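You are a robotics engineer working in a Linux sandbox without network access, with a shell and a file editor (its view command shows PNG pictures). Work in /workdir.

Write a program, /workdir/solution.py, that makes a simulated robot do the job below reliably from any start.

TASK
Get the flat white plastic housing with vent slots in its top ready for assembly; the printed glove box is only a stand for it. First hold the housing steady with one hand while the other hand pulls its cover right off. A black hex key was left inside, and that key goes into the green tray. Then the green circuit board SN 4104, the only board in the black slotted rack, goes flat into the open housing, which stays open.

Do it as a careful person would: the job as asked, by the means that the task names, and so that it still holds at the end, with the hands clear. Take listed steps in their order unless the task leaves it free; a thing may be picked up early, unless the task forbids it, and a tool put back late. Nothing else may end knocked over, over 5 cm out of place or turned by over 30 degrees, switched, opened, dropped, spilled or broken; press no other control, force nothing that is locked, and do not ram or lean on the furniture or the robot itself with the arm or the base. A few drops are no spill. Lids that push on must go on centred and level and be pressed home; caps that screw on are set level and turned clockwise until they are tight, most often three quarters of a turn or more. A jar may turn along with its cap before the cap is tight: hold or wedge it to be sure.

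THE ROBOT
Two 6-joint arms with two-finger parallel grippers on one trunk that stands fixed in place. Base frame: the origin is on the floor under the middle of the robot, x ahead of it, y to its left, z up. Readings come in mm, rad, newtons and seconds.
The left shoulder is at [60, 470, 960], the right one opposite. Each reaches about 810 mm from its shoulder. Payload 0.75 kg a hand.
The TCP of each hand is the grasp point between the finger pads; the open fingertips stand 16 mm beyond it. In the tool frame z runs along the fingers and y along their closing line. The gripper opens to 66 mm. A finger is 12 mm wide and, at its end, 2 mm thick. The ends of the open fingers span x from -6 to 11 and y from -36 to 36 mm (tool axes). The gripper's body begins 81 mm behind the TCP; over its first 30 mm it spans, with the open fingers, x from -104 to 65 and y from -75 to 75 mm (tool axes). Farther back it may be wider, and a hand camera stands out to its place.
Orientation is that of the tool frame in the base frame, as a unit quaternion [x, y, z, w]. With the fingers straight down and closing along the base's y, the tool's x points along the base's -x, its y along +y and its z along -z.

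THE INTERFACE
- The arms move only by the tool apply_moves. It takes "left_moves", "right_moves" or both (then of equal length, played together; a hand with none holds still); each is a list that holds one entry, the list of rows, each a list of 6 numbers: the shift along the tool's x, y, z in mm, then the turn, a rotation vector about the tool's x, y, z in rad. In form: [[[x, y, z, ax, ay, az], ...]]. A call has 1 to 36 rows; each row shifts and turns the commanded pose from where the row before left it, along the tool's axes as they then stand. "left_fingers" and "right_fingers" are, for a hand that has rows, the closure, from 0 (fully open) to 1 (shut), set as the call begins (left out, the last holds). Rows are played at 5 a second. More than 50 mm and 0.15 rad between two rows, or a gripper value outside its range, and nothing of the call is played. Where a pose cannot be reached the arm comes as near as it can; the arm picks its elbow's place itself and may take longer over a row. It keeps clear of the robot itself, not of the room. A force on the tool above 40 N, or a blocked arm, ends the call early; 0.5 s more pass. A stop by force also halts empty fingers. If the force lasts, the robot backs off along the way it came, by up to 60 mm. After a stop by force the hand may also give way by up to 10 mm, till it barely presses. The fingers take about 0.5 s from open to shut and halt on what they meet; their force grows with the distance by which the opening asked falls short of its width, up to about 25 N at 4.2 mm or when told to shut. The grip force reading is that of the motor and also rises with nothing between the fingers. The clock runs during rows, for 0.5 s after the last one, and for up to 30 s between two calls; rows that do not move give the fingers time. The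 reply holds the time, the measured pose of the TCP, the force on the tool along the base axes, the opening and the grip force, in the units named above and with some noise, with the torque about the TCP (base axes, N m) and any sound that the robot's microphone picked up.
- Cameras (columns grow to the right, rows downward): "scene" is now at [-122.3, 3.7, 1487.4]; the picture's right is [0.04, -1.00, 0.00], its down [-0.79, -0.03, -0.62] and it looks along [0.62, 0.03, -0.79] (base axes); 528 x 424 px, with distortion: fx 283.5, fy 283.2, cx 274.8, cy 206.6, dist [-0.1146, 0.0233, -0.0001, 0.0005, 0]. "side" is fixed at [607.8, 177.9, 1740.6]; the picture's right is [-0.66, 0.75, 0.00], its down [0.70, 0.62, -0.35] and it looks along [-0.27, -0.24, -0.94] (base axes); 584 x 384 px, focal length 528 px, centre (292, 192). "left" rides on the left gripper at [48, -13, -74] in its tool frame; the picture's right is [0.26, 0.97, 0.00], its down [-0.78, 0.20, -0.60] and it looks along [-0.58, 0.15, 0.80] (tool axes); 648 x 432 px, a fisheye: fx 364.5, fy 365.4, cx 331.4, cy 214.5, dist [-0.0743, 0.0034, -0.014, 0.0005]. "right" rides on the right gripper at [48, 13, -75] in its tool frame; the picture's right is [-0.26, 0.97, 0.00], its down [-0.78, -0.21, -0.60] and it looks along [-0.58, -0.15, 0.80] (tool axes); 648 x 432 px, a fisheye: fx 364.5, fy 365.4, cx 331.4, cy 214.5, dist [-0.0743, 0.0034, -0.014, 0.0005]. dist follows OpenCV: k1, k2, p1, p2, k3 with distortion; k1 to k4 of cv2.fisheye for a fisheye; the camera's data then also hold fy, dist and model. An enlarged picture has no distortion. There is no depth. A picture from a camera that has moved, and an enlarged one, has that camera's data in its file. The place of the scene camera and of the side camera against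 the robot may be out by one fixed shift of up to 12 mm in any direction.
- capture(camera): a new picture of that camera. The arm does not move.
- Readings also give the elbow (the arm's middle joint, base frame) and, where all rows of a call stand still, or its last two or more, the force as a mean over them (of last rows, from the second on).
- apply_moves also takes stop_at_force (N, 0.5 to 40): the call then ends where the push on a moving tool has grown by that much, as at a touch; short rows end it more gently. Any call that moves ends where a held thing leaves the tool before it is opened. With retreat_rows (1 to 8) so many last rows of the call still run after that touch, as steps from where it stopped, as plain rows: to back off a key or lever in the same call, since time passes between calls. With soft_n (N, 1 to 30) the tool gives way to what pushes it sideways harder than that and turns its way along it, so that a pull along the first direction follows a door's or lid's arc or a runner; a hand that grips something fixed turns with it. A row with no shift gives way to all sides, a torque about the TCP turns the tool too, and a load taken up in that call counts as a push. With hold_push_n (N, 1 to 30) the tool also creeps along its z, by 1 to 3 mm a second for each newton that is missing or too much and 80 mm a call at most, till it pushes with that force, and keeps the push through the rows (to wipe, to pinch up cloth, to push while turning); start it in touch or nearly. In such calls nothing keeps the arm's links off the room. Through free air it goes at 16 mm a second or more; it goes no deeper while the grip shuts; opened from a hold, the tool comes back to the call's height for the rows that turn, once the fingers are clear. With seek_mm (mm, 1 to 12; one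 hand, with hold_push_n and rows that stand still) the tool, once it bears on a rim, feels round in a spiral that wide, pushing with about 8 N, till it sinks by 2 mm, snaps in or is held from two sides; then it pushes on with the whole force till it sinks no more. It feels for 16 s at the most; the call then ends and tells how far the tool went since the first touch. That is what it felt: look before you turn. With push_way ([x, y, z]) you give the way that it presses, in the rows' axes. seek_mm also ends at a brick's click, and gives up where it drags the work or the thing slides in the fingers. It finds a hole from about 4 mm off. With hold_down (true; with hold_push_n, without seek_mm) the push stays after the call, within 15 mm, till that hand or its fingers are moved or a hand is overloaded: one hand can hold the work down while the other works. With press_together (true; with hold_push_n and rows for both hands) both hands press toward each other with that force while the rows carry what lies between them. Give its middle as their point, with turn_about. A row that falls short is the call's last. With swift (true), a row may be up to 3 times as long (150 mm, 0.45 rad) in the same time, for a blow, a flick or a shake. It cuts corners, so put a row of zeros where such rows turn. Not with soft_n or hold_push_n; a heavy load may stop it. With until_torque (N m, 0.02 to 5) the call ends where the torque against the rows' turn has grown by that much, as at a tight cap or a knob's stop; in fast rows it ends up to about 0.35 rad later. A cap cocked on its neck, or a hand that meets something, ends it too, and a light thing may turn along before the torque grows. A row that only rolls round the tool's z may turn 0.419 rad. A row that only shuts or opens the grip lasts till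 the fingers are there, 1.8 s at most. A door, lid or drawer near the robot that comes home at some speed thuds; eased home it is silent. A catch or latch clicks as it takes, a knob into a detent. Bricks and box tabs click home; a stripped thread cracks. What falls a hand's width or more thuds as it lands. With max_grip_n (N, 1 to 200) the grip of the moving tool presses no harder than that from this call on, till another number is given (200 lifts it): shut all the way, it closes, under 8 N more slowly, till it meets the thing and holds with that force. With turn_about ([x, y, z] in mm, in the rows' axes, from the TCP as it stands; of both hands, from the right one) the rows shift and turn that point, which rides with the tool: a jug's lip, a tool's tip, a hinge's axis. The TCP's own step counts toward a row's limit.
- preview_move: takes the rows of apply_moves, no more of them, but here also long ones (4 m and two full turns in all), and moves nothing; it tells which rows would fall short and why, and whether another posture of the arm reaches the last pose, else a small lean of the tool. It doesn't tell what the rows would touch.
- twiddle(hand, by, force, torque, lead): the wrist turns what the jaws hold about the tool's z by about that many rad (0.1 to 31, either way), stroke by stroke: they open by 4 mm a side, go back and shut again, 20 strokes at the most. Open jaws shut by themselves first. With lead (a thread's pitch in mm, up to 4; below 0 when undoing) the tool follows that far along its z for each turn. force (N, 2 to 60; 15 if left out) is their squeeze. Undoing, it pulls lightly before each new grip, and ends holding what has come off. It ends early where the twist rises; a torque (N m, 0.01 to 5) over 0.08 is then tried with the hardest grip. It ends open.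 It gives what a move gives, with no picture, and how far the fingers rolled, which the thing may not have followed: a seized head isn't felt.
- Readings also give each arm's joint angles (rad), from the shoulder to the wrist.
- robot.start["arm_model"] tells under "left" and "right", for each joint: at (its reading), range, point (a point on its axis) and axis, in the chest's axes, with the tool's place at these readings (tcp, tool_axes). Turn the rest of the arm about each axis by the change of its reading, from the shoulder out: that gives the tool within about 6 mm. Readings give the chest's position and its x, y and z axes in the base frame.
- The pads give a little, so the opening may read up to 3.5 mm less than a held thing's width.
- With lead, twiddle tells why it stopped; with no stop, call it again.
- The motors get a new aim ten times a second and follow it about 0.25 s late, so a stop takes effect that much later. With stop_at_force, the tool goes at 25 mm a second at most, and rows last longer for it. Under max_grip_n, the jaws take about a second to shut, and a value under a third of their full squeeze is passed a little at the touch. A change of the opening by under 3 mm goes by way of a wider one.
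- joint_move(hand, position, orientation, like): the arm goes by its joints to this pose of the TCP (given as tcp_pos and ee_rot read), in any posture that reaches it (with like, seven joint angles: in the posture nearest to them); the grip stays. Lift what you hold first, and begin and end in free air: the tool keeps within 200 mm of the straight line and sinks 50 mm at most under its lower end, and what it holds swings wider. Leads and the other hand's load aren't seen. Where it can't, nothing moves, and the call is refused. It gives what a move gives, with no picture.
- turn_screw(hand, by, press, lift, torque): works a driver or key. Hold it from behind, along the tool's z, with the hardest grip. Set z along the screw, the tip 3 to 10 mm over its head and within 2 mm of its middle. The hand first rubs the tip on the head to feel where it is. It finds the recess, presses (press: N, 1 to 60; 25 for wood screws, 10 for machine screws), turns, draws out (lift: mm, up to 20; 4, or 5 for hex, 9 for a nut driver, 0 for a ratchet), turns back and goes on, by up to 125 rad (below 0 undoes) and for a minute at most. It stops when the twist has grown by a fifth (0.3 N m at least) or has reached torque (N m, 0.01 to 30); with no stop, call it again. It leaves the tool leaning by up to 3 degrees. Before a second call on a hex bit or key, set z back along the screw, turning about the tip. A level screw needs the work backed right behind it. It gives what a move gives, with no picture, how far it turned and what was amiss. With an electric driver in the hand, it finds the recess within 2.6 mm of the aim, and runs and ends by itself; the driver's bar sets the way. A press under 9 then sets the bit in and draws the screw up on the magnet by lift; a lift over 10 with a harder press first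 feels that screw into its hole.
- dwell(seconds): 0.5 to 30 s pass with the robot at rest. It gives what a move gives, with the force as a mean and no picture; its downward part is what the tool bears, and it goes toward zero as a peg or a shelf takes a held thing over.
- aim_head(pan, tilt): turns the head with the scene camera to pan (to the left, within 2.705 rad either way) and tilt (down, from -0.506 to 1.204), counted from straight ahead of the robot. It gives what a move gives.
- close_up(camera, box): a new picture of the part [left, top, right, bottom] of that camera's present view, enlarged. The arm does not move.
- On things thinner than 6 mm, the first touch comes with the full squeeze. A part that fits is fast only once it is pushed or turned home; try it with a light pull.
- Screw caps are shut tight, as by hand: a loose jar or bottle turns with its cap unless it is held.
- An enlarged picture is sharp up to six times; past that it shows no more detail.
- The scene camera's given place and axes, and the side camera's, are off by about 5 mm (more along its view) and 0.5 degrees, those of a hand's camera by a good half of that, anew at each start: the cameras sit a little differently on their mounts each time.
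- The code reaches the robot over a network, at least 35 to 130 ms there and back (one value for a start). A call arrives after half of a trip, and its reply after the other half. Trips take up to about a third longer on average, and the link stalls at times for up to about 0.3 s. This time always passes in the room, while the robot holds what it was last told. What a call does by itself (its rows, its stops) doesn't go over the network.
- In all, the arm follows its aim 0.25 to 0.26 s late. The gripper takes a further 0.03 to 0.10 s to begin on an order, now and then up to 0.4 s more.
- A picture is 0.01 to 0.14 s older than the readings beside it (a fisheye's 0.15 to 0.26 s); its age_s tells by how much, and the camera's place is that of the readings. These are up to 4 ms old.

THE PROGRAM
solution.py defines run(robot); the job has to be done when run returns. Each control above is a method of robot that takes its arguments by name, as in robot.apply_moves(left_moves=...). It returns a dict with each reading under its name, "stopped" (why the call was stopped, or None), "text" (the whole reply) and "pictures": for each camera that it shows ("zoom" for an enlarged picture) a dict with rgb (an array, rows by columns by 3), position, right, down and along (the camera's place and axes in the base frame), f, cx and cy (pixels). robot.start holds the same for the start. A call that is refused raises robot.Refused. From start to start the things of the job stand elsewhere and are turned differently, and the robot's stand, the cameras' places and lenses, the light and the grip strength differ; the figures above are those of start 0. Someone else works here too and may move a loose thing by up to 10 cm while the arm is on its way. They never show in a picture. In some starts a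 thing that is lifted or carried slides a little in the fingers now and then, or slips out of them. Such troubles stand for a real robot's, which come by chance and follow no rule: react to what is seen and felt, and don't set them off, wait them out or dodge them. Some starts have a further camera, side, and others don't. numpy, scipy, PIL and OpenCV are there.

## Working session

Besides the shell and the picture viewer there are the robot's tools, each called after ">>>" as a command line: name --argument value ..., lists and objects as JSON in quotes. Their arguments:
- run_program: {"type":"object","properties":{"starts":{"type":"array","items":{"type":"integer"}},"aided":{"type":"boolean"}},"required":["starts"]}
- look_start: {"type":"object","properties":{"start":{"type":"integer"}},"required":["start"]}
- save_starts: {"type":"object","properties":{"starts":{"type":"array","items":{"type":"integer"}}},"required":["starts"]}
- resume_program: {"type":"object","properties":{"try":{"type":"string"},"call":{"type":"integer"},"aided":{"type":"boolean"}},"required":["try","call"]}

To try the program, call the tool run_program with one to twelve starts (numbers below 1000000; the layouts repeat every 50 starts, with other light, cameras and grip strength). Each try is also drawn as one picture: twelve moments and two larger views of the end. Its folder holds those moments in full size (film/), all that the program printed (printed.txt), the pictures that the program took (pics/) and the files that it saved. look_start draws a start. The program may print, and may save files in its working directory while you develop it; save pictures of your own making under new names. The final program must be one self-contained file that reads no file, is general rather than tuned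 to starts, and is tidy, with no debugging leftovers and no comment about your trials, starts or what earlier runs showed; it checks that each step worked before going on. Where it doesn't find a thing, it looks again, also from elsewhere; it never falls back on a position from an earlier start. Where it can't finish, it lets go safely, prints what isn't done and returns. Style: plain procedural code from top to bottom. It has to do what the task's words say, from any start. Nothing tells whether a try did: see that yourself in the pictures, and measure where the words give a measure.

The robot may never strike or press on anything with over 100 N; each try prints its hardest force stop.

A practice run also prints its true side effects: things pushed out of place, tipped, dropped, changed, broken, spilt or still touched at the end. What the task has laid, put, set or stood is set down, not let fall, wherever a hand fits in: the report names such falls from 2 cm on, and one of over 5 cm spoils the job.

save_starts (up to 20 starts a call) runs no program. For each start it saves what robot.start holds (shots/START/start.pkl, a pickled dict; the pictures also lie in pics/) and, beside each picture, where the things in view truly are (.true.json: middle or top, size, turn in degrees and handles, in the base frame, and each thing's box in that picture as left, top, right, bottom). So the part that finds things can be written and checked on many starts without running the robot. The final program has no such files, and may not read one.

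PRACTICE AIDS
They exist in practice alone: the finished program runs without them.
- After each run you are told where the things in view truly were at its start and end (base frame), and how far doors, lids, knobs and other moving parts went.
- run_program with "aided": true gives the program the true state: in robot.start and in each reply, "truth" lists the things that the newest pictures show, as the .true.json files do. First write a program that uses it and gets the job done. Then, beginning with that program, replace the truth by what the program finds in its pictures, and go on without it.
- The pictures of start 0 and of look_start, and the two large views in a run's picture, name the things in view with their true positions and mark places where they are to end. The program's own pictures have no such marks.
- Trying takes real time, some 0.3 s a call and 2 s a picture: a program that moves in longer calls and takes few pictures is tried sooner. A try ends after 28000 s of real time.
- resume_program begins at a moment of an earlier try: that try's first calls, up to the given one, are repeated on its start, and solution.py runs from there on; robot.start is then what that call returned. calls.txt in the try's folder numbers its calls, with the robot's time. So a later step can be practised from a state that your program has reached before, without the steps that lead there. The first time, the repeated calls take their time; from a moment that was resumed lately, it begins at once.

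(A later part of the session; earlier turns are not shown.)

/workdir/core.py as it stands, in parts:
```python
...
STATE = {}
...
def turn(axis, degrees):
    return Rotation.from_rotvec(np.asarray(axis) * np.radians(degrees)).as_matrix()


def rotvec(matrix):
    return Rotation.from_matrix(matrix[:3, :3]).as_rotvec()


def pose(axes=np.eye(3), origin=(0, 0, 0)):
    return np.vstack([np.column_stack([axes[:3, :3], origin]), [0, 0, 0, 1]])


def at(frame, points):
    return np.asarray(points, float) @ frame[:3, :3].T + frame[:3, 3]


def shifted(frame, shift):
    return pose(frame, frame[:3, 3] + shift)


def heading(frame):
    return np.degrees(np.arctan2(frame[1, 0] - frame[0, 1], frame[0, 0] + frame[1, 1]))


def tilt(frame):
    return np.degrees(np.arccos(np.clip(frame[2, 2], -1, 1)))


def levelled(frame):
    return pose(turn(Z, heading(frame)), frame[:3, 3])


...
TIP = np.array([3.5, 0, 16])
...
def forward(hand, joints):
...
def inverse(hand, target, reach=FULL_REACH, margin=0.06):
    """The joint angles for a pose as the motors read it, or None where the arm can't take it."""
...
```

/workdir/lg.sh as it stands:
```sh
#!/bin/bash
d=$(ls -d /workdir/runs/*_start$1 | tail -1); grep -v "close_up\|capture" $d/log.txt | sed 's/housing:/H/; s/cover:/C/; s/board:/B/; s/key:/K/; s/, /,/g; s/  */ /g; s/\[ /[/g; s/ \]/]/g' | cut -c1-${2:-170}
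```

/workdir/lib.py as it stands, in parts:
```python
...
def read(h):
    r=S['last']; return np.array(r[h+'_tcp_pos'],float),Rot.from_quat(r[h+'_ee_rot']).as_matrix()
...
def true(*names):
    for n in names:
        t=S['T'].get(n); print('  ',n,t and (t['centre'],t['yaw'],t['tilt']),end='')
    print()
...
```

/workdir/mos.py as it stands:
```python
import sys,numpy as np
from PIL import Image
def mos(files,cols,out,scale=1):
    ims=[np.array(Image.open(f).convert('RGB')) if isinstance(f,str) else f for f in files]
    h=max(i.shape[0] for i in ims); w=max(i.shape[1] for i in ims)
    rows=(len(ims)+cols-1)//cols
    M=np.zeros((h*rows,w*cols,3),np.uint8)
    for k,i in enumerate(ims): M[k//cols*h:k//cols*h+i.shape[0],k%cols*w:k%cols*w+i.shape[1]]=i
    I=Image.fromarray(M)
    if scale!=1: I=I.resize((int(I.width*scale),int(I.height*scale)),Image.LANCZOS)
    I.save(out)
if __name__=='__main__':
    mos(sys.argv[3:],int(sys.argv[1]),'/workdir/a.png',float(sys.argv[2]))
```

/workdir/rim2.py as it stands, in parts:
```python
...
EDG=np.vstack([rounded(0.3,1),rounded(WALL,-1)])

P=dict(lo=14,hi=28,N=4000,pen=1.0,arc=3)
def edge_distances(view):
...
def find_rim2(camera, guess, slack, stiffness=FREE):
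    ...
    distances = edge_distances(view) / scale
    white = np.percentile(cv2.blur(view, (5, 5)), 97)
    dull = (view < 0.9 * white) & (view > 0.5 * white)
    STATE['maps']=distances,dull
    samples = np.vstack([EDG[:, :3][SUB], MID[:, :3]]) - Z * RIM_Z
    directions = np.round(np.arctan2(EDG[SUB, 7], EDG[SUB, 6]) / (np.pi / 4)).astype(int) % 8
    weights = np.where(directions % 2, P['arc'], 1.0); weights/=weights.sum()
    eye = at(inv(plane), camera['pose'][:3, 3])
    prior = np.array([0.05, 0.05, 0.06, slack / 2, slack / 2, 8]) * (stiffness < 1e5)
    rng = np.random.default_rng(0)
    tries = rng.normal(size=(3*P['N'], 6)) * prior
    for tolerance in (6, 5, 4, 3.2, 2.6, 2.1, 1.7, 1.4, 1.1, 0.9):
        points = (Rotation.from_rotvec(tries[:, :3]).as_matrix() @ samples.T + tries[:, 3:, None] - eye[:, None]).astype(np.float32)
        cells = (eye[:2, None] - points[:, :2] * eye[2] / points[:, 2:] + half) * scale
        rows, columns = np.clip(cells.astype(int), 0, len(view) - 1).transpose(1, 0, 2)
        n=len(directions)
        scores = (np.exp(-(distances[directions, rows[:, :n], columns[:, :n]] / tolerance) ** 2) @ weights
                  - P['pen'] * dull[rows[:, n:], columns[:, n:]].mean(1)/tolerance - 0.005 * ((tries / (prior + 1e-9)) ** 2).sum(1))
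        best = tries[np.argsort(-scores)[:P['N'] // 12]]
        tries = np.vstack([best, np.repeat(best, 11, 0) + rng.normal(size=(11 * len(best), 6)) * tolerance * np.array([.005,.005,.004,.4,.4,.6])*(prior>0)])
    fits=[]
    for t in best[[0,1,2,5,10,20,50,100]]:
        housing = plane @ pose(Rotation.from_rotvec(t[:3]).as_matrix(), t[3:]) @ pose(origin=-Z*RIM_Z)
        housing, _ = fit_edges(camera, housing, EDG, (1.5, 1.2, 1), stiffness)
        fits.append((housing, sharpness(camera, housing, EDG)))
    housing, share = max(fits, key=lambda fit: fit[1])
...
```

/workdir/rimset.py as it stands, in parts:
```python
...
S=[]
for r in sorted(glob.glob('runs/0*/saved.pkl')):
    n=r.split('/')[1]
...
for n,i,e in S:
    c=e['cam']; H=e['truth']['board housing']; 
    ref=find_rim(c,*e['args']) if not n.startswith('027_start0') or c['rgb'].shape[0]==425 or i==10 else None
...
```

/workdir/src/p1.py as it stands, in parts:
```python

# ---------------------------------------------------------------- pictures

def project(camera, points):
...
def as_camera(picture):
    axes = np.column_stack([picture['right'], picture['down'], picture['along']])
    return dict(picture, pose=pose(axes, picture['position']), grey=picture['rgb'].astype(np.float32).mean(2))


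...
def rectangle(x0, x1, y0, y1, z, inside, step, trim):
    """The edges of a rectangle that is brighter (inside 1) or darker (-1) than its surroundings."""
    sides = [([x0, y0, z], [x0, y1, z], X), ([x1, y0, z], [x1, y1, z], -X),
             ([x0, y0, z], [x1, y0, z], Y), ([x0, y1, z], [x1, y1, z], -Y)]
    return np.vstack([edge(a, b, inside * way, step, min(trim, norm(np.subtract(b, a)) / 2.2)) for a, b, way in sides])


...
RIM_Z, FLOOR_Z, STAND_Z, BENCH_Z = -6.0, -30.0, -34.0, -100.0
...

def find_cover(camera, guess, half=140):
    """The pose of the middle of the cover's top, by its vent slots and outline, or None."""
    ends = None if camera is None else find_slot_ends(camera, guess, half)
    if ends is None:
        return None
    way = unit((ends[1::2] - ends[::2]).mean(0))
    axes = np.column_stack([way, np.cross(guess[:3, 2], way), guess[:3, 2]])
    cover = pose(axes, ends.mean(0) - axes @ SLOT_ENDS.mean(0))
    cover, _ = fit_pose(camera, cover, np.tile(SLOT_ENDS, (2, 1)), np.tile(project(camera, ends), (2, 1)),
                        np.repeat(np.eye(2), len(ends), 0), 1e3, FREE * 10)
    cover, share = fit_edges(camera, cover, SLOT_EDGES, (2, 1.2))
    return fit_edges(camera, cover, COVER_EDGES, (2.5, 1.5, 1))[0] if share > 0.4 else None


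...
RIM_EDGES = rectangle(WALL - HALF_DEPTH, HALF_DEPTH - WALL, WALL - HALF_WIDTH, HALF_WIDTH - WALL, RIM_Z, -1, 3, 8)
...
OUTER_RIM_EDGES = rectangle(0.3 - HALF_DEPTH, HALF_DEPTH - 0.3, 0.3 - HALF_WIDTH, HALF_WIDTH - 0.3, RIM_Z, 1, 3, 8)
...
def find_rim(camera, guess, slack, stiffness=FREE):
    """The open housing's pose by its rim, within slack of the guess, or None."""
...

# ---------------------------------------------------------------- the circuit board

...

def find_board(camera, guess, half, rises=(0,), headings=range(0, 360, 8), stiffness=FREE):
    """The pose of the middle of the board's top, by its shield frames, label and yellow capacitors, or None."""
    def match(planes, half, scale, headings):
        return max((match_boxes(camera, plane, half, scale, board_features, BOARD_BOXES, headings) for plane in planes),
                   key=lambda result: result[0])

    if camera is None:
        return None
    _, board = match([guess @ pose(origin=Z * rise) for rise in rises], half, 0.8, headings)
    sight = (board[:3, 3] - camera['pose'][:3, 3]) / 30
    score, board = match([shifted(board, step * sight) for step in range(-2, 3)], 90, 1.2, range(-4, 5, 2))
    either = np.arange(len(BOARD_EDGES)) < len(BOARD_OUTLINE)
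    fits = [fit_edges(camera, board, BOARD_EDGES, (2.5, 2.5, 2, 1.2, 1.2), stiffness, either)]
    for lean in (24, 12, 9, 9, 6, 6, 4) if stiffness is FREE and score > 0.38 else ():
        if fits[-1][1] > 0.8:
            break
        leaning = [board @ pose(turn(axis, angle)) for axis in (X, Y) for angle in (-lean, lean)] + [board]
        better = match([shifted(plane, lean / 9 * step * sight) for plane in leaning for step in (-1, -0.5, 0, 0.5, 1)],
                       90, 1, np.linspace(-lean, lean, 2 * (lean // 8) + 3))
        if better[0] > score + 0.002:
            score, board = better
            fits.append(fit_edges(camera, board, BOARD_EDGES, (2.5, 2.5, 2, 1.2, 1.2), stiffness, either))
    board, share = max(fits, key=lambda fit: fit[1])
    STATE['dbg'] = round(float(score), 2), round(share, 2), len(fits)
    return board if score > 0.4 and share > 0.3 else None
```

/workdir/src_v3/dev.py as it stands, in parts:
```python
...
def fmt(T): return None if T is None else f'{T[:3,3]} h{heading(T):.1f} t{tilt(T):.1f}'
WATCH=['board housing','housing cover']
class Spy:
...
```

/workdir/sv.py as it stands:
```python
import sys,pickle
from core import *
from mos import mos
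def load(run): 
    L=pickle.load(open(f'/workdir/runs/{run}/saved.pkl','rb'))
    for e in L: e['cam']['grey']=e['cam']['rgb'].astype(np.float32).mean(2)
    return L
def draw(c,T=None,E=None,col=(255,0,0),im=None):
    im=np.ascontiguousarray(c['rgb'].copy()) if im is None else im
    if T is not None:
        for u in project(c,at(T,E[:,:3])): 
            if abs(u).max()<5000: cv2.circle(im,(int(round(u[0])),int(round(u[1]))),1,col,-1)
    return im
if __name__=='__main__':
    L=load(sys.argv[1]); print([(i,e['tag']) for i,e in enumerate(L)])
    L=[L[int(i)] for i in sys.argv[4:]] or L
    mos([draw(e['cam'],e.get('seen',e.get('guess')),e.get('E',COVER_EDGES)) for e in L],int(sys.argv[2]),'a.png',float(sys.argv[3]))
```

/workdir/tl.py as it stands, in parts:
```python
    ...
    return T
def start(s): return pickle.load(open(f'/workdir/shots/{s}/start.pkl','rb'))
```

View /workdir/a.png

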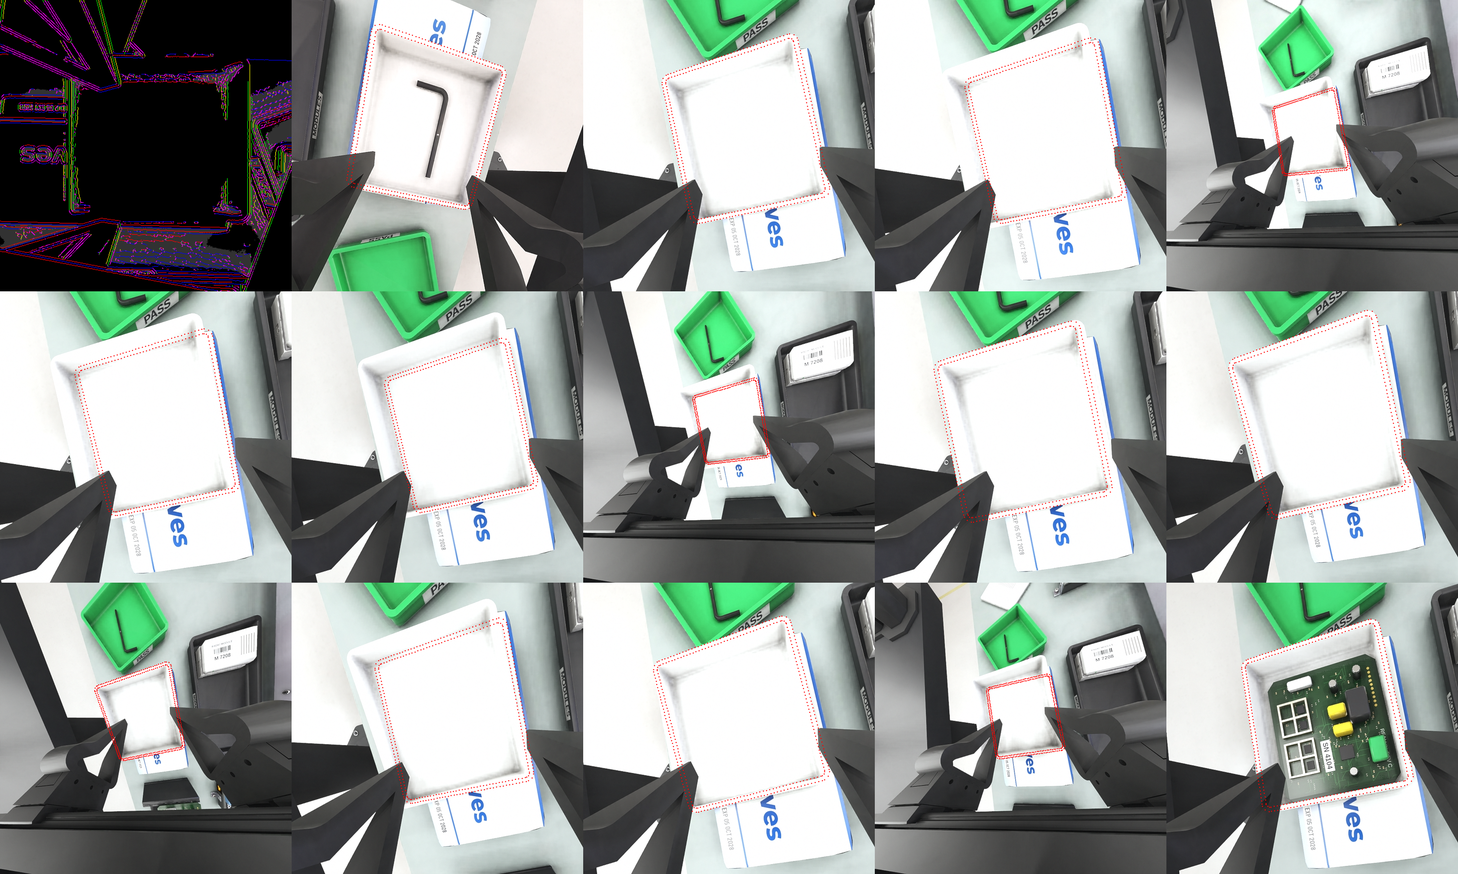

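```bash
cd /workdir; python3 - <<'EOF'
p=open('rim2.py').read()
a=p.index("P=dict(lo"); b=p.index("MID=")
p=p[:a]+'''P=dict(th=0.55,thd=1.0,N=3000,pen=1.0,arc=3,z=8,prior=0.005,along=4)
def edge_distances(view):
    """For each of eight directions, the distance to the nearest sharp step that grows brighter that way."""
    sharp = cv2.GaussianBlur(view, (0, 0), 1.0) - cv2.GaussianBlur(view, (0, 0), 2.4)
    slope = np.dstack(np.gradient(sharp))
    maps = []
    for k in range(8):
        way = turn(Z, 45 * k)[:2, 0]
        steep = slope @ way - np.abs(slope @ [-way[1], way[0]]) * (k % 2)
        steep = np.clip(steep, -3, 3).astype(np.float32)
        steep = steep if k % 2 else cv2.GaussianBlur(steep, (0, 0), sigmaX=0.3 + P['along'] * abs(way[0]), sigmaY=0.3 + P['along'] * abs(way[1]))
        real = np.dstack(np.gradient(cv2.GaussianBlur(view, (0, 0), 1.5))) @ way > 0.8
        maps.append(cv2.distanceTransform(np.uint8(~(real & (steep > (P['thd'] if k%2 else P['th'])))), cv2.DIST_L2, 3))
    return np.array(maps)

'''+p[b:]
p=p.replace("slack / 2, slack / 2, 8])","slack / 2, slack / 2, P['z']])").replace("- 0.005 * ((tries","- P['prior'] * ((tries")
open('rim2.py','w').write(p)
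EOF
cat > t_rim.py <<'EOF'
import pickle,time
from sv import *
from rim2 import *
S=pickle.load(open('rimset.pkl','rb')); ims=[]; P.update(z=16,N=9000,prior=0.002)
for e in S:
    c=e['cam']; c['grey']=c['rgb'].astype(np.float32).mean(2)
    if e['n']=='027_start0' and e['i'] in (19,21,29,31,39,41,48,51,59,60,66,68,69):
        a=list(e['args']); a[1]=20; t=time.time(); r=find_rim2(c,*a[:2]); print(e['i'],a[1],r[:3,3].round(),round(tilt(r),1),STATE['dbg'],f'{time.time()-t:.1f}',a[0][:3,3].round())
        ims.append(draw(c,r,EDG)); e['ref']=r
        if e['i'] in(21,): d,dull=STATE['maps']; im=np.dstack([d[0]==0,d[2]==0,d[4]==0])*255; im[d[6]==0]=(255,255,0); im[d[1::2].min(0)==0]=(255,0,255); im[dull&(im.max(2)==0)]=50; dbg=cv2.resize(im.astype(np.uint8),(648,648))
    del c['grey']
pickle.dump(S,open('rimset2.pkl','wb'))
mos([dbg]+ims[:14],5,'a.png',0.45)
EOF
python3 t_rim.py
```

```text
19 20 [476. -26. 913.] 1.5 (0.42, 0.5) 7.9 [475. -29. 904.]
21 20 [488. -26. 906.] 3.2 (0.28, 0.36) 6.7 [479. -27. 904.]
29 20 [484. -27. 908.] 6.4 (0.28, 0.42) 6.1 [483. -27. 904.]
31 20 [476. -24. 925.] 1.4 (0.31, 0.55) 5.7 [478. -25. 904.]
39 20 [474. -25. 925.] 3.5 (0.25, 0.42) 5.8 [478. -25. 904.]
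41 20 [474. -20. 904.] 4.4 (0.4, 0.38) 6.9 [476. -21. 904.]
48 20 [480. -16. 898.] 9.3 (0.28, 0.31) 7.0 [475. -16. 904.]
51 20 [482. -35. 915.] 1.4 (0.16, 0.42) 6.2 [482. -35. 904.]
59 20 [481. -34. 922.] 6.3 (0.43, 0.75) 5.9 [482. -35. 904.]
60 20 [478. -26. 902.] 1.3 (0.45, 0.57) 6.1 [481. -29. 904.]
66 20 [471. -26. 864.] 2.3 (0.24, 0.46) 5.9 [482. -35. 904.]
68 20 [491. -34. 865.] 4.1 (0.28, 0.47) 5.6 [487. -31. 904.]
69 20 [473. -29. 852.] 1.6 (0.42, 0.44) 6.5 [483. -26. 904.]
```

View /workdir/a.png

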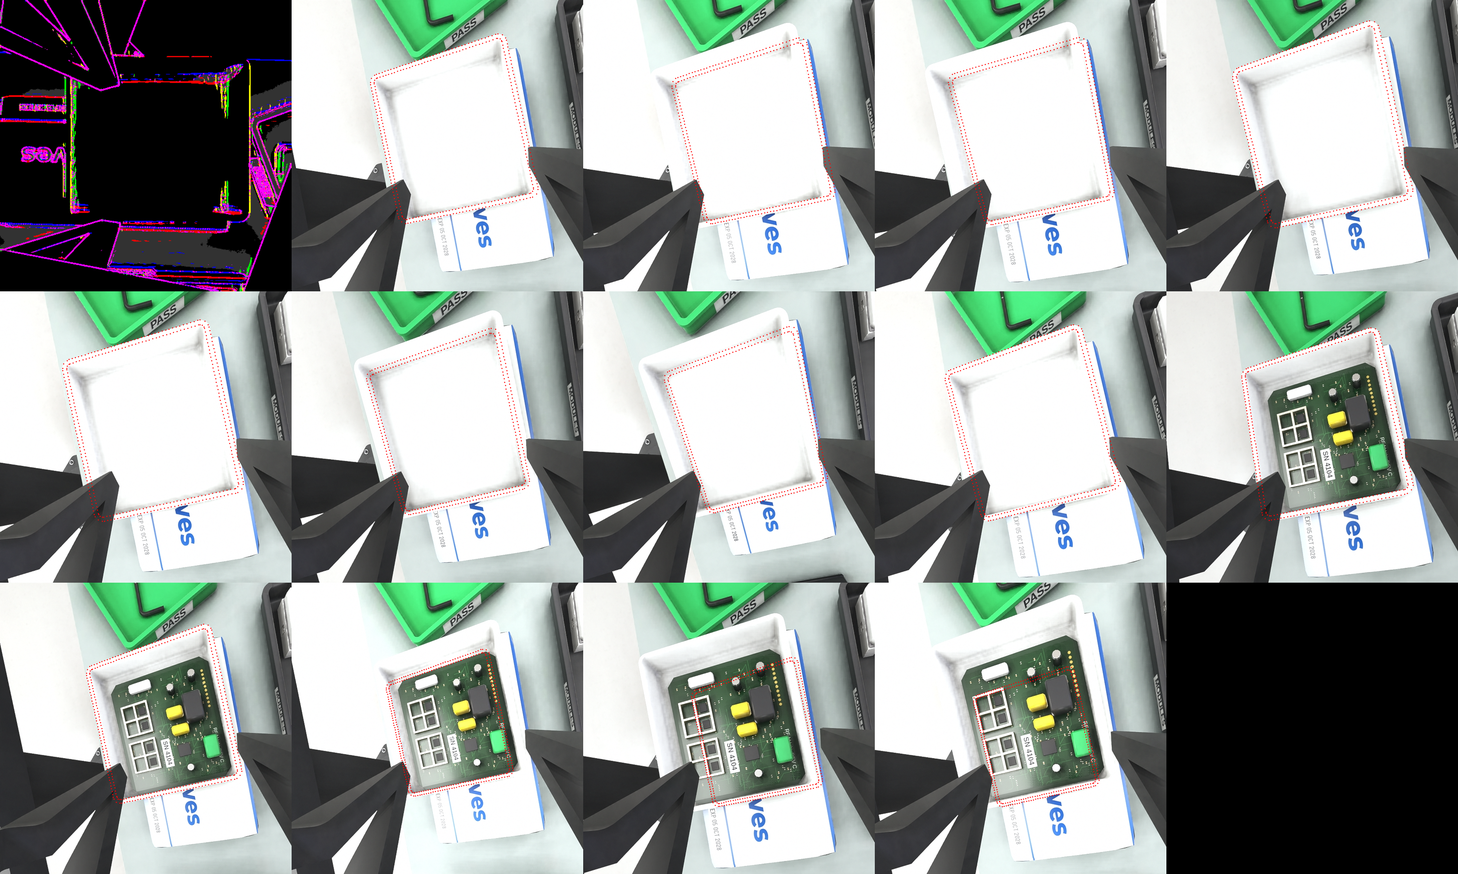

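```bash
cd /workdir; python3 - <<'EOF'
import pickle,glob,json,numpy as np
from sv import *
out=[]
for f in sorted(glob.glob('/workdir/shots/*/start.pkl'),key=lambda s:int(s.split('/')[-2])):
    s=pickle.load(open(f,'rb')); n=f.split('/')[-2]
    T=json.load(open(glob.glob(f.replace('start.pkl','pics/*scene.true.json'))[0])); T=T if isinstance(T,list) else T.get('things',T)
    H=[t for t in T if t['name']=='board housing']
    if not H: continue
    h=np.array(H[0]['centre']); c=as_camera(s['pictures']['scene'])
    pts=np.array([[h[0]+dx,h[1]+dy,800] for dx in(-110,-60,0,40) for dy in(-165,165,-150)])
    v=map_coordinates(c['grey'],project(c,pts).T[::-1],order=1); v=v[v>120]
    w=map_coordinates(c['grey'],project(c,[[h[0]-35,h[1]+dy,900] for dy in(-40,0,40)]).T[::-1],order=1)
    if len(v)>2: out.append((int(np.median(v)),int(np.median(w)),n))
print(sorted(out)[::-1][:16], sorted(out)[:3])
S=pickle.load(open('rimset.pkl','rb')); ims=[]; rng=np.random.default_rng(0); E=np.vstack([RIM_EDGES,OUTER_RIM_EDGES])
mid=rectangle(-62,62,-69.5,69.5,RIM_Z,1,3,8)
for e in S:
    if (e['n'],e['i']) in (('026_start3',36),('027_start0',26),('027_start42',26),('027_start7',30)):
        c=e['cam']; g=c['rgb'].astype(np.float32).mean(2); v=np.median(map_coordinates(g,project(c,at(e['ref'],mid[:,:3])).T[::-1],order=1))
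        for tgt in (280,300,320):
            rgb=np.clip(np.minimum(c['rgb']*(tgt/v),255)+rng.normal(0,1.5,c['rgb'].shape),0,255).astype(np.uint8)
            d=dict(c,rgb=rgb,grey=rgb.astype(np.float32).mean(2)); r=find_rim(d,*e['args'])
            print(e['n'],tgt,None if r is None else (r-e['ref'])[:3,3].round(1),STATE['dbg']); ims.append(draw(d,r,E)[60:380,100:430])
mos(ims,6,'a.png',0.7)
EOF
```

```text
[(254, 255, '81'), (223, 254, '48'), (222, 254, '22'), (218, 254, '29'), (216, 254, '41'), (210, 254, '26'), (210, 243, '19'), (208, 254, '49'), (208, 254, '44'), (208, 254, '31'), (208, 250, '35'), (206, 255, '15'), (206, 250, '43'), (206, 243, '10'), (205, 253, '18'), (205, 246, '76')] [(166, 213, '64'), (170, 225, '9'), (171, 213, '40')]
026_start3 280 None (0.43, 4)
026_start3 300 None (0.38, 3)
026_start3 320 None (0.46, 1)
027_start0 280 None (0.46, 2)
027_start0 300 None (0.47, 3)
027_start0 320 None (0.48, 1)
027_start42 280 [4.7 0.  1.5] (0.6, 1)
027_start42 300 [123.1 -53.6   5.5] (0.56, 4)
027_start42 320 [122.5 -46.8   6.1] (0.55, 4)
027_start7 280 [-16.8   0.3  -5.5] (0.63, 3)
027_start7 300 None (0.45, 5)
027_start7 320 None (0.46, 1)
```

View /workdir/a.png

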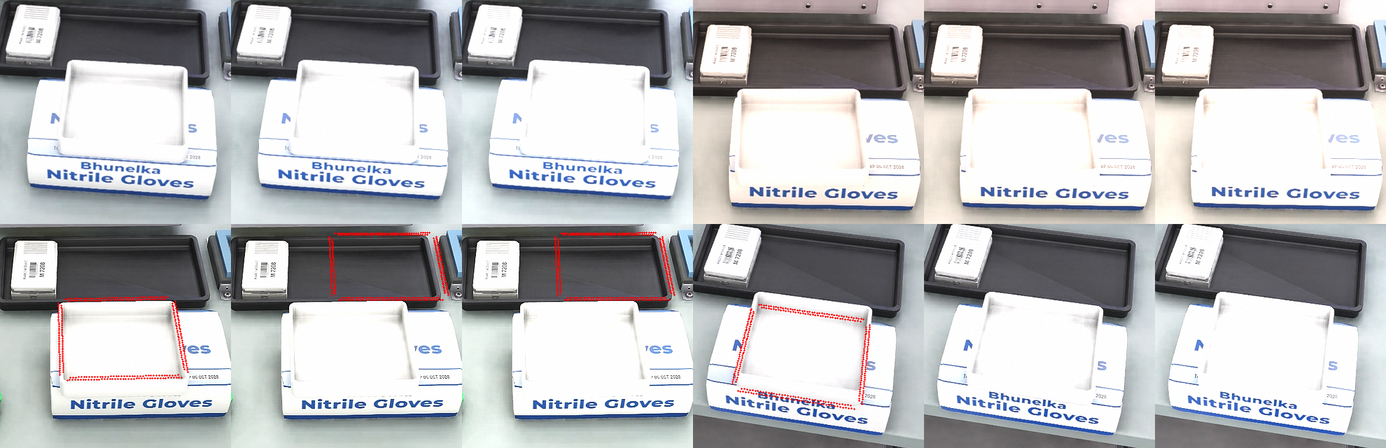

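```bash
cd /workdir; python3 - <<'EOF'
import glob
from sv import *
for r in sorted(glob.glob('runs/0*/saved.pkl')):
    n=r.split('/')[1]
    try: L=load(n)
    except Exception as x: continue
    row=[]
    for e in L:
        if e['cam']['rgb'].shape[0]==425 and e.get('seen') is not None and e['tag'] in('find_cover','find_board','find_rim'):
            name,dz={'find_cover':('housing cover',3),'find_board':('circuit board',-6.4),'find_rim':('board housing',20)}[e['tag']]
            if name in e['truth']: row.append(f"{e['tag'][5]}{(e['seen'][:3,3]-e['truth'][name]['centre']-Z*dz).round().astype(int).tolist()}".replace(' ',''))
    if len(row)>1: print(n,*row[:7])
EOF
for s in 3 12 42 0 7; do ./lg.sh $s | grep -m1 "K\[" | grep -o "H\[.*" ; done; grep -h "hex key" -r runs/02[4-7]*/printed.txt | head -3; for d in runs/02[4-7]*; do grep -m2 -o "housing:\[.*key:\[[^ ]* [^ ]* [^ ]*" $d/log.txt | tail -1; done
```

```text
023_start14 c[-7,4,14] b[-3,5,13] b[-6,6,14]
023_start3 c[3,-10,11] b[1,-9,10] b[2,-10,10]
023_start7 c[0,-2,5] b[-2,-2,5] b[2,-4,-1]
026_start3 c[3,-10,11] b[0,-8,11] r[1,-10,12] r[2,-10,11] b[39,-26,-32] r[1,-9,12] b[36,-24,-29]
027_start0 c[-15,7,6] b[-8,11,4] r[-11,7,1] b[-9,11,5] r[-12,7,2] b[-9,12,5] r[-12,7,2]
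027_start12 c[5,6,11] b[7,7,13]
027_start42 c[-2,-1,2] b[4,-3,1] r[1,-1,-1] b[3,-2,2] r[1,-1,-1] r[1,-1,0]
027_start7 c[0,-2,4] b[-1,-2,5] r[0,-2,5] r[0,-2,5]
H[444,3,880]/-91/0 K[414,14,872]/-82/0 
H[502,60,880]/-90/0 K[492,92,874]/-84/1 
H[425,-72,880]/-90/0 K[440,-99,872]/-90/0 
H[474,-25,880]/-89/0 K[489,-56,872]/-89/0 
H[355,47,880]/-90/0 K[355,47,872]/-90/0 
housing:[444, 4, 880]/-90/0 key:[444, 6, 872]/-90/0
housing:[443, 6, 880]/-91/0 key:[411, 4, 872]/-85/0
housing:[425, -64, 880]/-91/0 key:[425, -66, 872]/-91/0
housing:[444, 3, 880]/-91/0 key:[414, 14, 872]/-82/0
housing:[474, -25, 880]/-89/0 key:[489, -56, 872]/-89/0
housing:[502, 60, 880]/-90/0 key:[492, 92, 874]/-84/1
housing:[425, -72, 880]/-90/0 key:[425, -70, 872]/-90/0
housing:[355, 47, 880]/-90/0 key:[355, 47, 872]/-90/0
```

```bash
cd /workdir; cat > an21.py <<'EOF'
import glob,pickle
from sv import *
from scipy.optimize import least_squares
np.set_printoptions(precision=1,suppress=True,linewidth=200)
def true_pose(t,dz,seen):
    h=t['yaw']+90; h+=180*round((heading(seen)-h)/180)
    return pose(turn(Z,h),np.array(t['centre'])+Z*dz)
def observations(n):
    L=load(n); s=pickle.load(open(f"shots/{n.split('start')[1]}/start.pkl",'rb')); out={'left':[],'right':[]}
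    nominal={}
    for h in out:
        tool=pose(Rotation.from_quat(s[h+'_ee_rot']).as_matrix(),s[h+'_tcp_pos']); nominal[h]=inv(pose(tool,at(tool,TIP)))@as_camera(s['pictures'][h])['pose']
    for i,e in enumerate(L):
        c=e['cam']
        if c['rgb'].shape[0]!=648 or e.get('seen') is None or e['tag'] not in('find_cover','find_rim','find_board') or 'hands' not in e: continue
        if e['tag']=='find_rim' and (len(e['args'])>2 or n=='027_start0' and i>10): continue
        if e['tag']=='find_board' and e['args'][1]<110: continue
        name,dz={'find_cover':('housing cover',3),'find_board':('circuit board',-6.4),'find_rim':('board housing',20)}[e['tag']]
        t=e['truth'].get(name)
        if t is None or t['tilt']>0: continue
        h=min(out,key=lambda h:norm(e['hands'][h][:3,3]-c['pose'][:3,3]))
        raw=pose(np.column_stack([c['right'],c['down'],c['along']]),c['position'])
        out[h].append(dict(i=i,tag=e['tag'][5:],raw=raw,cam=c['pose'],hand=e['hands'][h],rel=inv(e['hands'][h])@e['seen'],T=true_pose(t,dz,e['seen'])))
    return out,nominal
if __name__=='__main__':
    L=load('027_start42'); e=L[4]; print(e['tag'],e['cam']['position'],e['cam']['pose'][:3,3],e['cam']['along'],e['cam']['pose'][:3,2])
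    J=pickle.load(open('runs/027_start42/jl.pkl','rb')); print(len(J),J[0].keys())
EOF
python3 an21.py; sed -n 1,12p runs/027_start42/calls.txt | cut -c1-200
```

```text
find_cover [ 471.5 -118.9 1108.6] [ 475.5 -114.  1112.6] [-0.4  0.2 -0.9] [-0.4  0.2 -0.9]
166 dict_keys(['hand', 'raw', 'q0', 'o0', 'q', 'o', 'aim', 'way', 'n', 'p', 'ok'])
1 5.3 s apply_moves
2 6.3 s apply_moves
3 6.4 s capture
4 7.8 s apply_moves
5 11.9 s apply_moves
6 12.9 s apply_moves
7 13.0 s capture
8 14.4 s apply_moves
9 15.6 s aim_head
10 15.7 s capture
11 15.8 s close_up
12 23.6 s apply_moves
```

```bash
cd /workdir; python3 - <<'EOF'
from an21 import *
def err(h,o,d,k=None):
    q=o['q']+d[:6]
    F=forward(h,q); true=o['T']@inv(o['rel'])
    return np.r_[(F-true)[:3,3], np.degrees(rotvec(F@inv(true)))]
for n in ['023_start14','023_start3','023_start7','026_start3','027_start0','027_start12','027_start42','027_start7']:
    O,nom=observations(n)
    for h in O:
        obs=O[h]
        for o in obs: o['q']=inverse(h,o['raw']@inv(nom[h]),606,0)
        obs=[o for o in obs if o['q'] is not None]
        if len(obs)<3: continue
        W=np.array([1,1,1,2,2,2.])
        f=lambda d,obs:np.r_[np.concatenate([W*err(h,o,d) for o in obs]),d/0.04]
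        d=least_squares(f,np.zeros(6),args=(obs,)).x
        cov=[o for o in obs if o['tag']=='cover']; dc=least_squares(f,np.zeros(6),args=(cov,)).x if cov else d*0
        print(n,h,'offsets',np.degrees(d),'from covers',np.degrees(dc))
        last=None
        for o in obs:
            if last is not None and np.abs(o['q']-last).max()<0.12: continue
            last=o['q']; print('  ',o['i'],o['tag'],np.degrees(o['q']).round().astype(int),'raw',err(h,o,d*0),'all',err(h,o,d),'cov',err(h,o,dc))
EOF
```

```text
023_start3 right offsets [-1.2  0.1 -0.   2.7  0.   0.7] from covers [-0.  0. -0.  0.  0.  0.]
   6 board [ 1 14 99 43 72 76] raw [-6.3  2.6 -5.3 -2.4 -1.2  2.3] all [-0.6  0.6  0.5  0.  -0.6 -0.5] cov [-6.3  2.6 -5.3 -2.4 -1.2  2.3]
   10 board [  38   -1  114  -22   49 -133] raw [ 1.7  2.9  2.4 -2.7 -1.8  2.6] all [ 0.8 -0.1 -0.7 -0.5 -0.2 -0.3] cov [ 1.7  2.9  2.4 -2.7 -1.8  2.6]
026_start3 left offsets [ 0.1 -0.3  0.5  0.1 -0.5 -1.2] from covers [-0.1  0.2  0.2  0.4  0.  -1.2]
   1 cover [28 24 89 65 55 82] raw [ 0.1 -0.5  1.9  0.2  0.5  0.4] all [-0.5  0.   1.1  0.3 -0.4  0.2] cov [ 0.  -0.   0.1  0.1  0.1  0. ]
   12 rim [ 42  35  51  14  81 132] raw [1.3 0.7 0.3 0.2 0.5 1.1] all [ 0.5 -0.1  0.2 -0.   0.1  0.1] cov [ 0.5  0.9 -2.2  0.2  0.7  0.1]
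   17 rim [ 44  37  56  13  72 141] raw [0.5 0.6 0.  0.1 0.4 1.2] all [-0.4  0.  -0.1 -0.1 -0.   0.1] cov [-0.4  1.  -2.7  0.2  0.6  0.2]
026_start3 right offsets [-1.4  0.  -0.2  3.3  0.3  0.6] from covers [-1.  -1.2  1.9  2.7 -1.2  1.2]
   2 cover [  63   39   51  -27   77 -113] raw [ 1.1  4.2  3.4 -2.3 -2.3  1.4] all [ 2.8 -0.  -1.3 -0.6  0.8 -0.6] cov [ 0.   0.3  0.2 -0.2  0.  -0.1]
   31 rim [ 38  28  71  31  61 115] raw [-23.9   2.6   3.   -2.3 -13.3   1.6] all [-18.8   0.9   9.8   0.  -10.9  -0.8] cov [-22.5  -1.    8.2  -0.4 -11.2  -1.6]
   32 rim [ 43  20  83  21  48 117] raw [-3.9  2.6 -4.4 -2.6 -2.7  1.5] all [ 0.9  0.6  0.1 -0.2 -0.  -1. ] cov [-3.3 -2.2 -1.3 -0.3 -0.5 -1.5]
   33 rim [ 39  28  70  27  61 118] raw [-3.4  1.7 -5.9 -2.7 -2.2  1.4] all [ 1.1  0.3  0.3 -0.2  0.3 -0.8] cov [-2.5 -1.6 -1.1 -0.5 -0.1 -1.5]
   35 board [ 5 12 99 35 68 80] raw [-5.7  1.6 -4.8 -2.5 -1.3  2.3] all [-0.4  1.4  2.9  0.7 -0.7 -0.6] cov [-6.5  0.9 -1.  -0.2 -0.7 -1.3]
   40 rim [ 39  28  70  27  61 118] raw [-3.4  2.9 -6.1 -2.6 -2.2  1.4] all [ 1.2  1.4  0.  -0.1  0.3 -0.8] cov [-2.5 -0.4 -1.4 -0.4 -0.2 -1.6]
   43 rim [ 43  35  54  15  74 129] raw [-0.8  1.9 -4.9 -2.5 -2.1  1.1] all [ 1.6  0.7 -0.4 -0.1  0.5 -0.7] cov [-1.2  0.  -0.8 -0.2 -0.  -1.3]
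027_start0 left offsets [-0.   1.2 -1.9 -1.   2.7 -0.3] from covers [ 0.   1.3 -2.2 -1.4  2.9  0.3]
   1 cover [31 34 75 62 54 90] raw [ 3.1  1.7  2.4 -0.8 -0.4  3. ] all [-0.8  0.1 -0.  -0.4 -0.3  0.3] cov [-0.5  0.  -0.1 -0.1 -0.   0.3]
   10 rim [ 40  38  56  24  65 126] raw [ 1.4 -3.5  4.4 -1.6 -0.5  1.9] all [ 0.3 -0.3 -0.3  0.3  0.1  0.5] cov [ 1.3  0.1 -0.   0.5  0.1  1. ]
027_start0 right offsets [ 1.5  1.4 -1.4 -4.4  1.7 -2.5] from covers [ 1.6  1.3 -1.4 -5.1  1.6 -2.4]
   2 cover [  51   34   51  -15   82 -129] raw [-1.9  1.9  1.   5.4  3.6 -2.9] all [-0.7  1.1 -0.6  0.5  1.3 -0. ] cov [ 0.8  0.5  1.   0.3  0.6 -0. ]
   4 cover [  40   34   54   -1   84 -136] raw [-3.1  2.6  3.5  5.1  2.1 -3.6] all [-2.2  0.2 -1.8  0.3  0.4  0. ] cov [-0.7 -0.8 -1.  -0.1 -0.2  0.1]
   24 board [-3 24 87 41 76 77] raw [ 7.5 -3.1 11.9  4.1 -0.1 -6.1] all [-0.3 -2.9 -1.   0.6 -0.1 -0.1] cov [-0.7 -4.4 -2.3 -0.1 -0.2  0.1]
   44 board [ 0 21 85 34 75 83] raw [ 6.3  9.1 20.9 -4.1  0.3 -5.6] all [ 0.7  7.7  9.  -8.1  0.1  0.1] cov [ 0.6  6.1  8.  -8.8 -0.1  0.3]
   53 board [-5 24 88 46 78 74] raw [ 8.4 -4.2 12.3  4.3  0.  -5.9] all [-0.2 -3.1 -1.2  0.8 -0.1  0.2] cov [-0.8 -4.4 -2.7  0.1 -0.2  0.4]
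   71 board [ 33  31  72  38  61 110] raw [ 4.6  0.1 14.8  4.2  2.5 -5.7] all [-2.7  0.8  0.   0.1 -0.1 -0.3] cov [-2.1 -0.2 -0.7 -0.4 -0.6 -0.1]
027_start12 left offsets [-0.   0.2 -0.5 -0.2  0.8  5.4] from covers [-0.   0.5 -0.5  0.2  1.   5. ]
   1 cover [12 32 75 60 71 82] raw [ 1.2  0.8  1.1  0.3 -5.  -2. ] all [ 0.1  0.7  1.6  0.3 -0.3  0.2] cov [-0.2  0.   0.1 -0.1 -0.2  0. ]
   2 cover [12 31 77 61 69 75] raw [ 1.3  0.9  0.6  0.3 -5.  -2. ] all [ 0.3  0.6  1.3  0.2 -0.3  0.2] cov [-0.   0.  -0.3 -0.2 -0.1  0. ]
   13 rim [ 39  32  55  12  78 125] raw [-0.2 -1.9 -0.7  0.2 -2.6 -4.6] all [-0.4 -0.5 -0.7  0.3 -0.6  0.4] cov [-1.7 -1.2 -3.6  0.3 -0.1 -0. ]
   17 rim [  52   20   82  -25   53 -112] raw [-2.  -3.3 -1.2  3.4 -1.7 -4.2] all [-1.3 -1.7 -0.9  1.  -0.8  0.6] cov [-2.4 -1.6 -4.8  1.4 -0.2  0.4]
027_start12 right offsets [ 0.2 -0.5  1.5 -1.  -1.4  8.7] from covers [ 0.2 -0.5  1.5 -1.  -1.4  8.7]
   3 cover [ 61  39  60 -41  47 -89] raw [ 2.7 -1.1  1.8 -5.9 -1.2  4.7] all [ 0.1 -0.2 -0.4 -0.1  0.6  0.5] cov [ 0.1 -0.2 -0.4 -0.1  0.6  0.5]
   4 cover [ 61  39  60 -40  47 -98] raw [ 2.6 -1.   1.  -5.5 -1.1  4.7] all [ 0.2 -0.2 -1.1  0.2  0.6  0.3] cov [ 0.2 -0.2 -1.1  0.2  0.6  0.3]
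   5 cover [  67   39   52  -42   70 -110] raw [ 0.8 -0.4  1.6 -6.2  0.3  4.6] all [ 0.3  0.6  0.4 -0.3  0.1 -0.2] cov [ 0.3  0.6  0.4 -0.3  0.1 -0.2]
027_start42 left offsets [ 0.6  1.5 -2.1 -3.6  2.7  1.1] from covers [ 0.5  1.7 -2.6 -3.9  3.1  1.6]
   1 cover [37 34 75 62 49 93] raw [ 7.2  2.7 10.4 -2.9 -0.2  3.4] all [-0.5  0.2  0.1 -0.3 -0.4  0.2] cov [-0.2  0.2 -0.6 -0.1 -0.1  0.1]
   11 cover [35 28 85 69 46 86] raw [ 8.2  5.   8.7 -2.4 -0.3  4.2] all [-0.2  0.4  0.2 -0.4 -0.4  0.5] cov [ 0.1  0.1 -0.2 -0.2 -0.1  0.4]
   13 rim [ 46  34  57  22  65 134] raw [-1.  -4.6  8.6 -3.5  0.7  1.1] all [ 0.2 -0.3 -0.7  0.3 -0.1  0.4] cov [ 1.4  0.5 -1.4  0.6  0.1  0.8]
027_start42 right offsets [-1.   0.3 -0.4  1.5  1.5 -7.4] from covers [-1.  -0.2  0.5  1.5  0.8 -7.5]
   3 cover [  47   33   52   -7   87 -133] raw [ 0.9  5.7  1.9  0.9 -1.8 -6.8] all [ 0.7  0.1 -0.4 -0.2  0.2 -0.5] cov [ 0.2 -0.1 -0.3  0.   0.  -0.4]
   4 cover [  47   31   53   -9   88 -126] raw [ 0.4  5.6  2.8  1.1 -1.9 -6.7] all [ 0.3  0.1  0.3 -0.3  0.2 -0.6] cov [-0.2 -0.2  0.4 -0.1 -0.  -0.4]
   23 rim [  53   25   67  -14   78 -116] raw [ 0.5  6.2  2.   2.3 -1.7 -5.5] all [ 1.   0.3 -0.9 -0.   0.4  0.1] cov [ 0.1 -0.3 -1.   0.2  0.2  0.4]
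   25 board [  15   -1  110   -4   54 -156] raw [-0.   1.8  3.5  1.  -1.9 -5.8] all [-2.7 -1.4  1.7 -0.1 -0.4 -0.3] cov [-4.9 -1.7  0.7  0.  -0.7 -0.2]
   29 rim [  60   21   77  -25   71 -108] raw [-1.5  7.8  3.2  3.5 -1.9 -4.7] all [-0.   0.9 -0.5 -0.1  0.2  0.1] cov [-1.2  0.1 -0.8  0.1  0.1  0.5]
   32 board [  18   -9  123  -12   41 -148] raw [ 0.9  4.   4.5  2.4 -1.8 -4.9] all [-1.3 -0.5  1.8 -0.1 -0.1 -0.1] cov [-3.8 -0.8  0.7  0.1 -0.4  0.1]
   37 rim [  59   20   79  -24   68 -109] raw [-1.7  7.5  3.6  3.5 -1.7 -4.7] all [-0.1  0.7 -0.1 -0.2  0.1  0.1] cov [-1.3 -0.2 -0.5  0.1  0.   0.4]
027_start7 left offsets [ 1.8  0.8 -1.4 -4.8  1.5  2.9] from covers [ 1.8  1.1 -1.2 -3.8  1.6  1.9]
   1 cover [ 27   9 115  71  52  71] raw [14.2  6.9  9.2 -2.5 -0.9  4.1] all [ 0.1  0.7  1.3  0.4 -0.2  0.1] cov [-0.3 -0.1  0.2 -0.1 -0.1  0. ]
   10 cover [ 24   4 121  77  51  66] raw [14.6  8.6  7.1 -2.2 -1.   4.3] all [ 0.2  0.9  0.1  0.4 -0.1  0. ] cov [ 0.1  0.2 -0.9 -0.2 -0.1 -0. ]
   12 rim [ 47  16  82  15  64 137] raw [ 0.4 -1.1  2.7 -3.2  1.7  0.2] all [-0.5 -1.2 -0.6  0.4 -0.2  0.1] cov [-3.5 -2.1 -4.2  0.3  0.6 -0.7]
027_start7 right offsets [ 1.2  0.1  0.2 -2.6 -1.   3.5] from covers [ 1.2 -0.   0.3 -2.6 -1.1  3.8]
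   3 cover [  71   29   63  -29   79 -106] raw [ 1.4 -4.7 -3.4 -1.9  2.9  1.4] all [-0.1  1.2  0.3 -0.4  0.2  0.2] cov [-0.   1.4  0.4 -0.2  0.2  0. ]
   4 cover [  71   40   52  -27   81 -107] raw [ 1.9 -5.8 -3.3 -1.5  3.2  1.4] all [-0.  -0.  -0.1 -0.   0.5  0.1] cov [ 0.1  0.2  0.   0.2  0.5 -0.1]
   5 cover [  61   33   56   -7   89 -119] raw [-0.7 -4.4 -0.  -0.   2.8  2.6] all [-0.1 -1.1 -0.1 -0.2  0.1  0.3] cov [ 0.  -0.8  0.  -0.   0.   0.1]
   26 rim [ 52  28  64  17  69 142] raw [ 1.8 -2.1  2.2  0.7  1.4  1.8] all [ 0.6  0.5 -1.3 -0.4  0.3 -0.3] cov [ 0.9  0.7 -1.1 -0.2  0.3 -0.6]
   29 board [ 30  37  65  13 101  27] raw [-0.5 -0.4  4.2  3.6  1.9  1.3] all [ 0.4  0.1 -0.5  0.2 -0.1 -0.3] cov [ 0.6  0.2 -0.6  0.2 -0.2 -0.6]
   34 rim [ 51  28  65  18  68 136] raw [ 1.8 -2.4  4.4  1.1  1.   1.8] all [ 0.5  0.3  0.7 -0.1  0.  -0.3] cov [ 0.8  0.4  1.   0.   0.1 -0.6]
```

```bash
cd /workdir; cat > an22.py <<'EOF'
from an21 import *
import sys
def corrected(h,q,b): return shifted(forward(h,q+b[:6]),b[6:])
D={}
for n in ['026_start3','027_start0','027_start12','027_start42','027_start7']:
    O,nom=observations(n); e=load(n)[0]; T=true_pose(e['truth']['housing cover'],3,e['seen']); G=levelled(e['seen'])@inv(T)
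    for h in O:
        for o in O[h]: o['q']=inverse(h,o['raw']@inv(nom[h]),606,0)
        D[n,h]=([o for o in O[h] if o['q'] is not None and (n,o['i']) not in(('026_start3',31),('027_start0',44))],G)
def sim(P0,Q,Rr,Rp,verbose=False,anchor_board=None):
    out=[]
    for (n,h),(obs,G) in D.items():
        b=np.zeros(9); C=np.diag(P0**2); last=None
        for k,o in enumerate(obs):
            B=G@o['T']
            miss=lambda b:(lambda t:np.r_[(t-B)[:3,3],rotvec(t@inv(B))])(corrected(h,o['q'],b)@o['rel'])
            m=miss(b)
            if last is not None and np.abs(o['q']-last).max()>0.25:
                out.append(np.r_[m[:3],np.degrees(m[3:])])
                if verbose: print(n,h,o['i'],o['tag'],out[-1])
            last=o['q']
            anchored=o['tag']=='cover' and k<2 and np.abs(o['q']-obs[0]['q']).max()<0.3 or o['tag']=='rim'
            R=np.r_[[Rp if anchored else 1e3]*2,Rp if o['tag']!='board' else 1e3,Rr,Rr,Rr*2 if anchored else 10]
            if o['tag']=='board' and anchor_board: R[:3]=anchor_board
            C=C+np.diag(Q**2); b0=b.copy()
            for it in range(2):
                J=np.array([(miss(b+1e-4*d)-miss(b))/1e-4 for d in np.eye(9)]).T
                K=C@J.T@inv(J@C@J.T+np.diag(R**2)); b=b0-K@(miss(b)-J@(b-b0))
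            C=C-K@J@C
    return np.array(out)
r=np.radians
P0=np.r_[r([1.2,1,1.3,3,1.7,4.5]),7,7,7]
sim(P0,np.r_[r([.1,.1,.1,.2,.2,.2]),.7,.7,.7],r(.2),.4,True)
for qj in(.05,.2,.5):
  for qs in (.3,1,4):
    o=sim(P0,np.r_[r(np.array([.5,.5,.5,1,1,1])*qj),qs,qs,qs],r(.2),.4); print(qj,qs,np.sqrt((o**2).mean(0)).round(2).tolist(),np.abs(o).max(0))
EOF
python3 an22.py
```

```text
026_start3 left 12 rim [ 2.1  1.8 -1.5 -0.1 -0.1  1.2]
026_start3 right 32 rim [-0.9  0.7  0.5  0.1 -1.  -0.3]
026_start3 right 35 board [ 4.9  1.8  1.6  0.4 -0.9  0.2]
026_start3 right 40 rim [-0.8  0.3 -1.9 -0.4  0.4 -0.3]
026_start3 right 43 rim [ 0.3 -0.9 -0.1 -0.2  0.2 -0.3]
027_start0 left 10 rim [1.2 0.  0.7 0.3 0.2 0.2]
027_start0 right 24 board [-2.5 -0.2 -2.2 -0.2  0.1  0.2]
027_start0 right 71 board [-4.1  0.6 -0.2 -0.3 -0.1 -0.1]
027_start12 left 13 rim [ 0.9  2.1 -3.5  0.6 -0.1  0.7]
027_start12 left 17 rim [-0.6  1.7 -2.4  1.  -0.4  0.5]
027_start12 right 5 cover [-0.9 -1.4 -0.  -0.3 -0.1 -0.5]
027_start42 left 13 rim [-0.5 -0.3 -1.   0.5  0.5 -0.2]
027_start42 right 23 rim [-0.8  0.  -0.9  0.3  0.3  0.7]
027_start42 right 25 board [-1.  -1.8  1.7 -0.1 -0.7 -0. ]
027_start42 right 29 rim [-1.7 -0.6 -0.8 -0.1  0.2  0.2]
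027_start42 right 32 board [ 2.2 -0.1  2.1  0.  -0.2  0. ]
027_start42 right 37 rim [-0.4  0.1  0.5 -0.  -0.   0.1]
027_start7 left 12 rim [-3.   0.9 -3.7  0.8  0.8 -0.8]
027_start7 right 5 cover [-0.7 -1.5 -0.6 -0.1 -0.3  0.4]
027_start7 right 26 rim [-0.2  0.5 -0.8 -0.1 -0.   0. ]
027_start7 right 29 board [ 1.6  2.  -0.7  0.6 -0.2 -0.2]
027_start7 right 34 rim [ 0.   0.1  0.6 -0.1  0.2 -0.2]
0.05 0.3 [1.87, 1.14, 1.73, 0.39, 0.45, 0.44] [4.7 2.  4.7 1.  1.  1.2]
0.05 1 [1.87, 1.18, 1.55, 0.38, 0.42, 0.44] [4.7 2.1 3.8 0.9 1.  1.2]
0.05 4 [1.92, 1.25, 1.48, 0.38, 0.41, 0.42] [4.8 2.8 3.5 0.9 1.  1.1]
0.2 0.3 [1.93, 1.13, 1.67, 0.39, 0.43, 0.45] [4.9 2.1 3.8 1.  1.  1.2]
0.2 1 [1.88, 1.14, 1.58, 0.4, 0.43, 0.44] [5.  2.1 3.6 1.  1.  1.2]
0.2 4 [1.88, 1.2, 1.49, 0.4, 0.41, 0.42] [5.  2.7 3.5 0.9 1.  1.1]
0.5 0.3 [1.89, 1.33, 1.8, 0.44, 0.44, 0.45] [4.6 2.3 4.2 1.2 1.1 1.2]
0.5 1 [1.82, 1.32, 1.75, 0.44, 0.43, 0.44] [4.6 2.2 4.2 1.1 1.1 1.2]
0.5 4 [1.78, 1.31, 1.69, 0.45, 0.43, 0.43] [4.7 2.6 4.1 1.1 1.  1.1]
```

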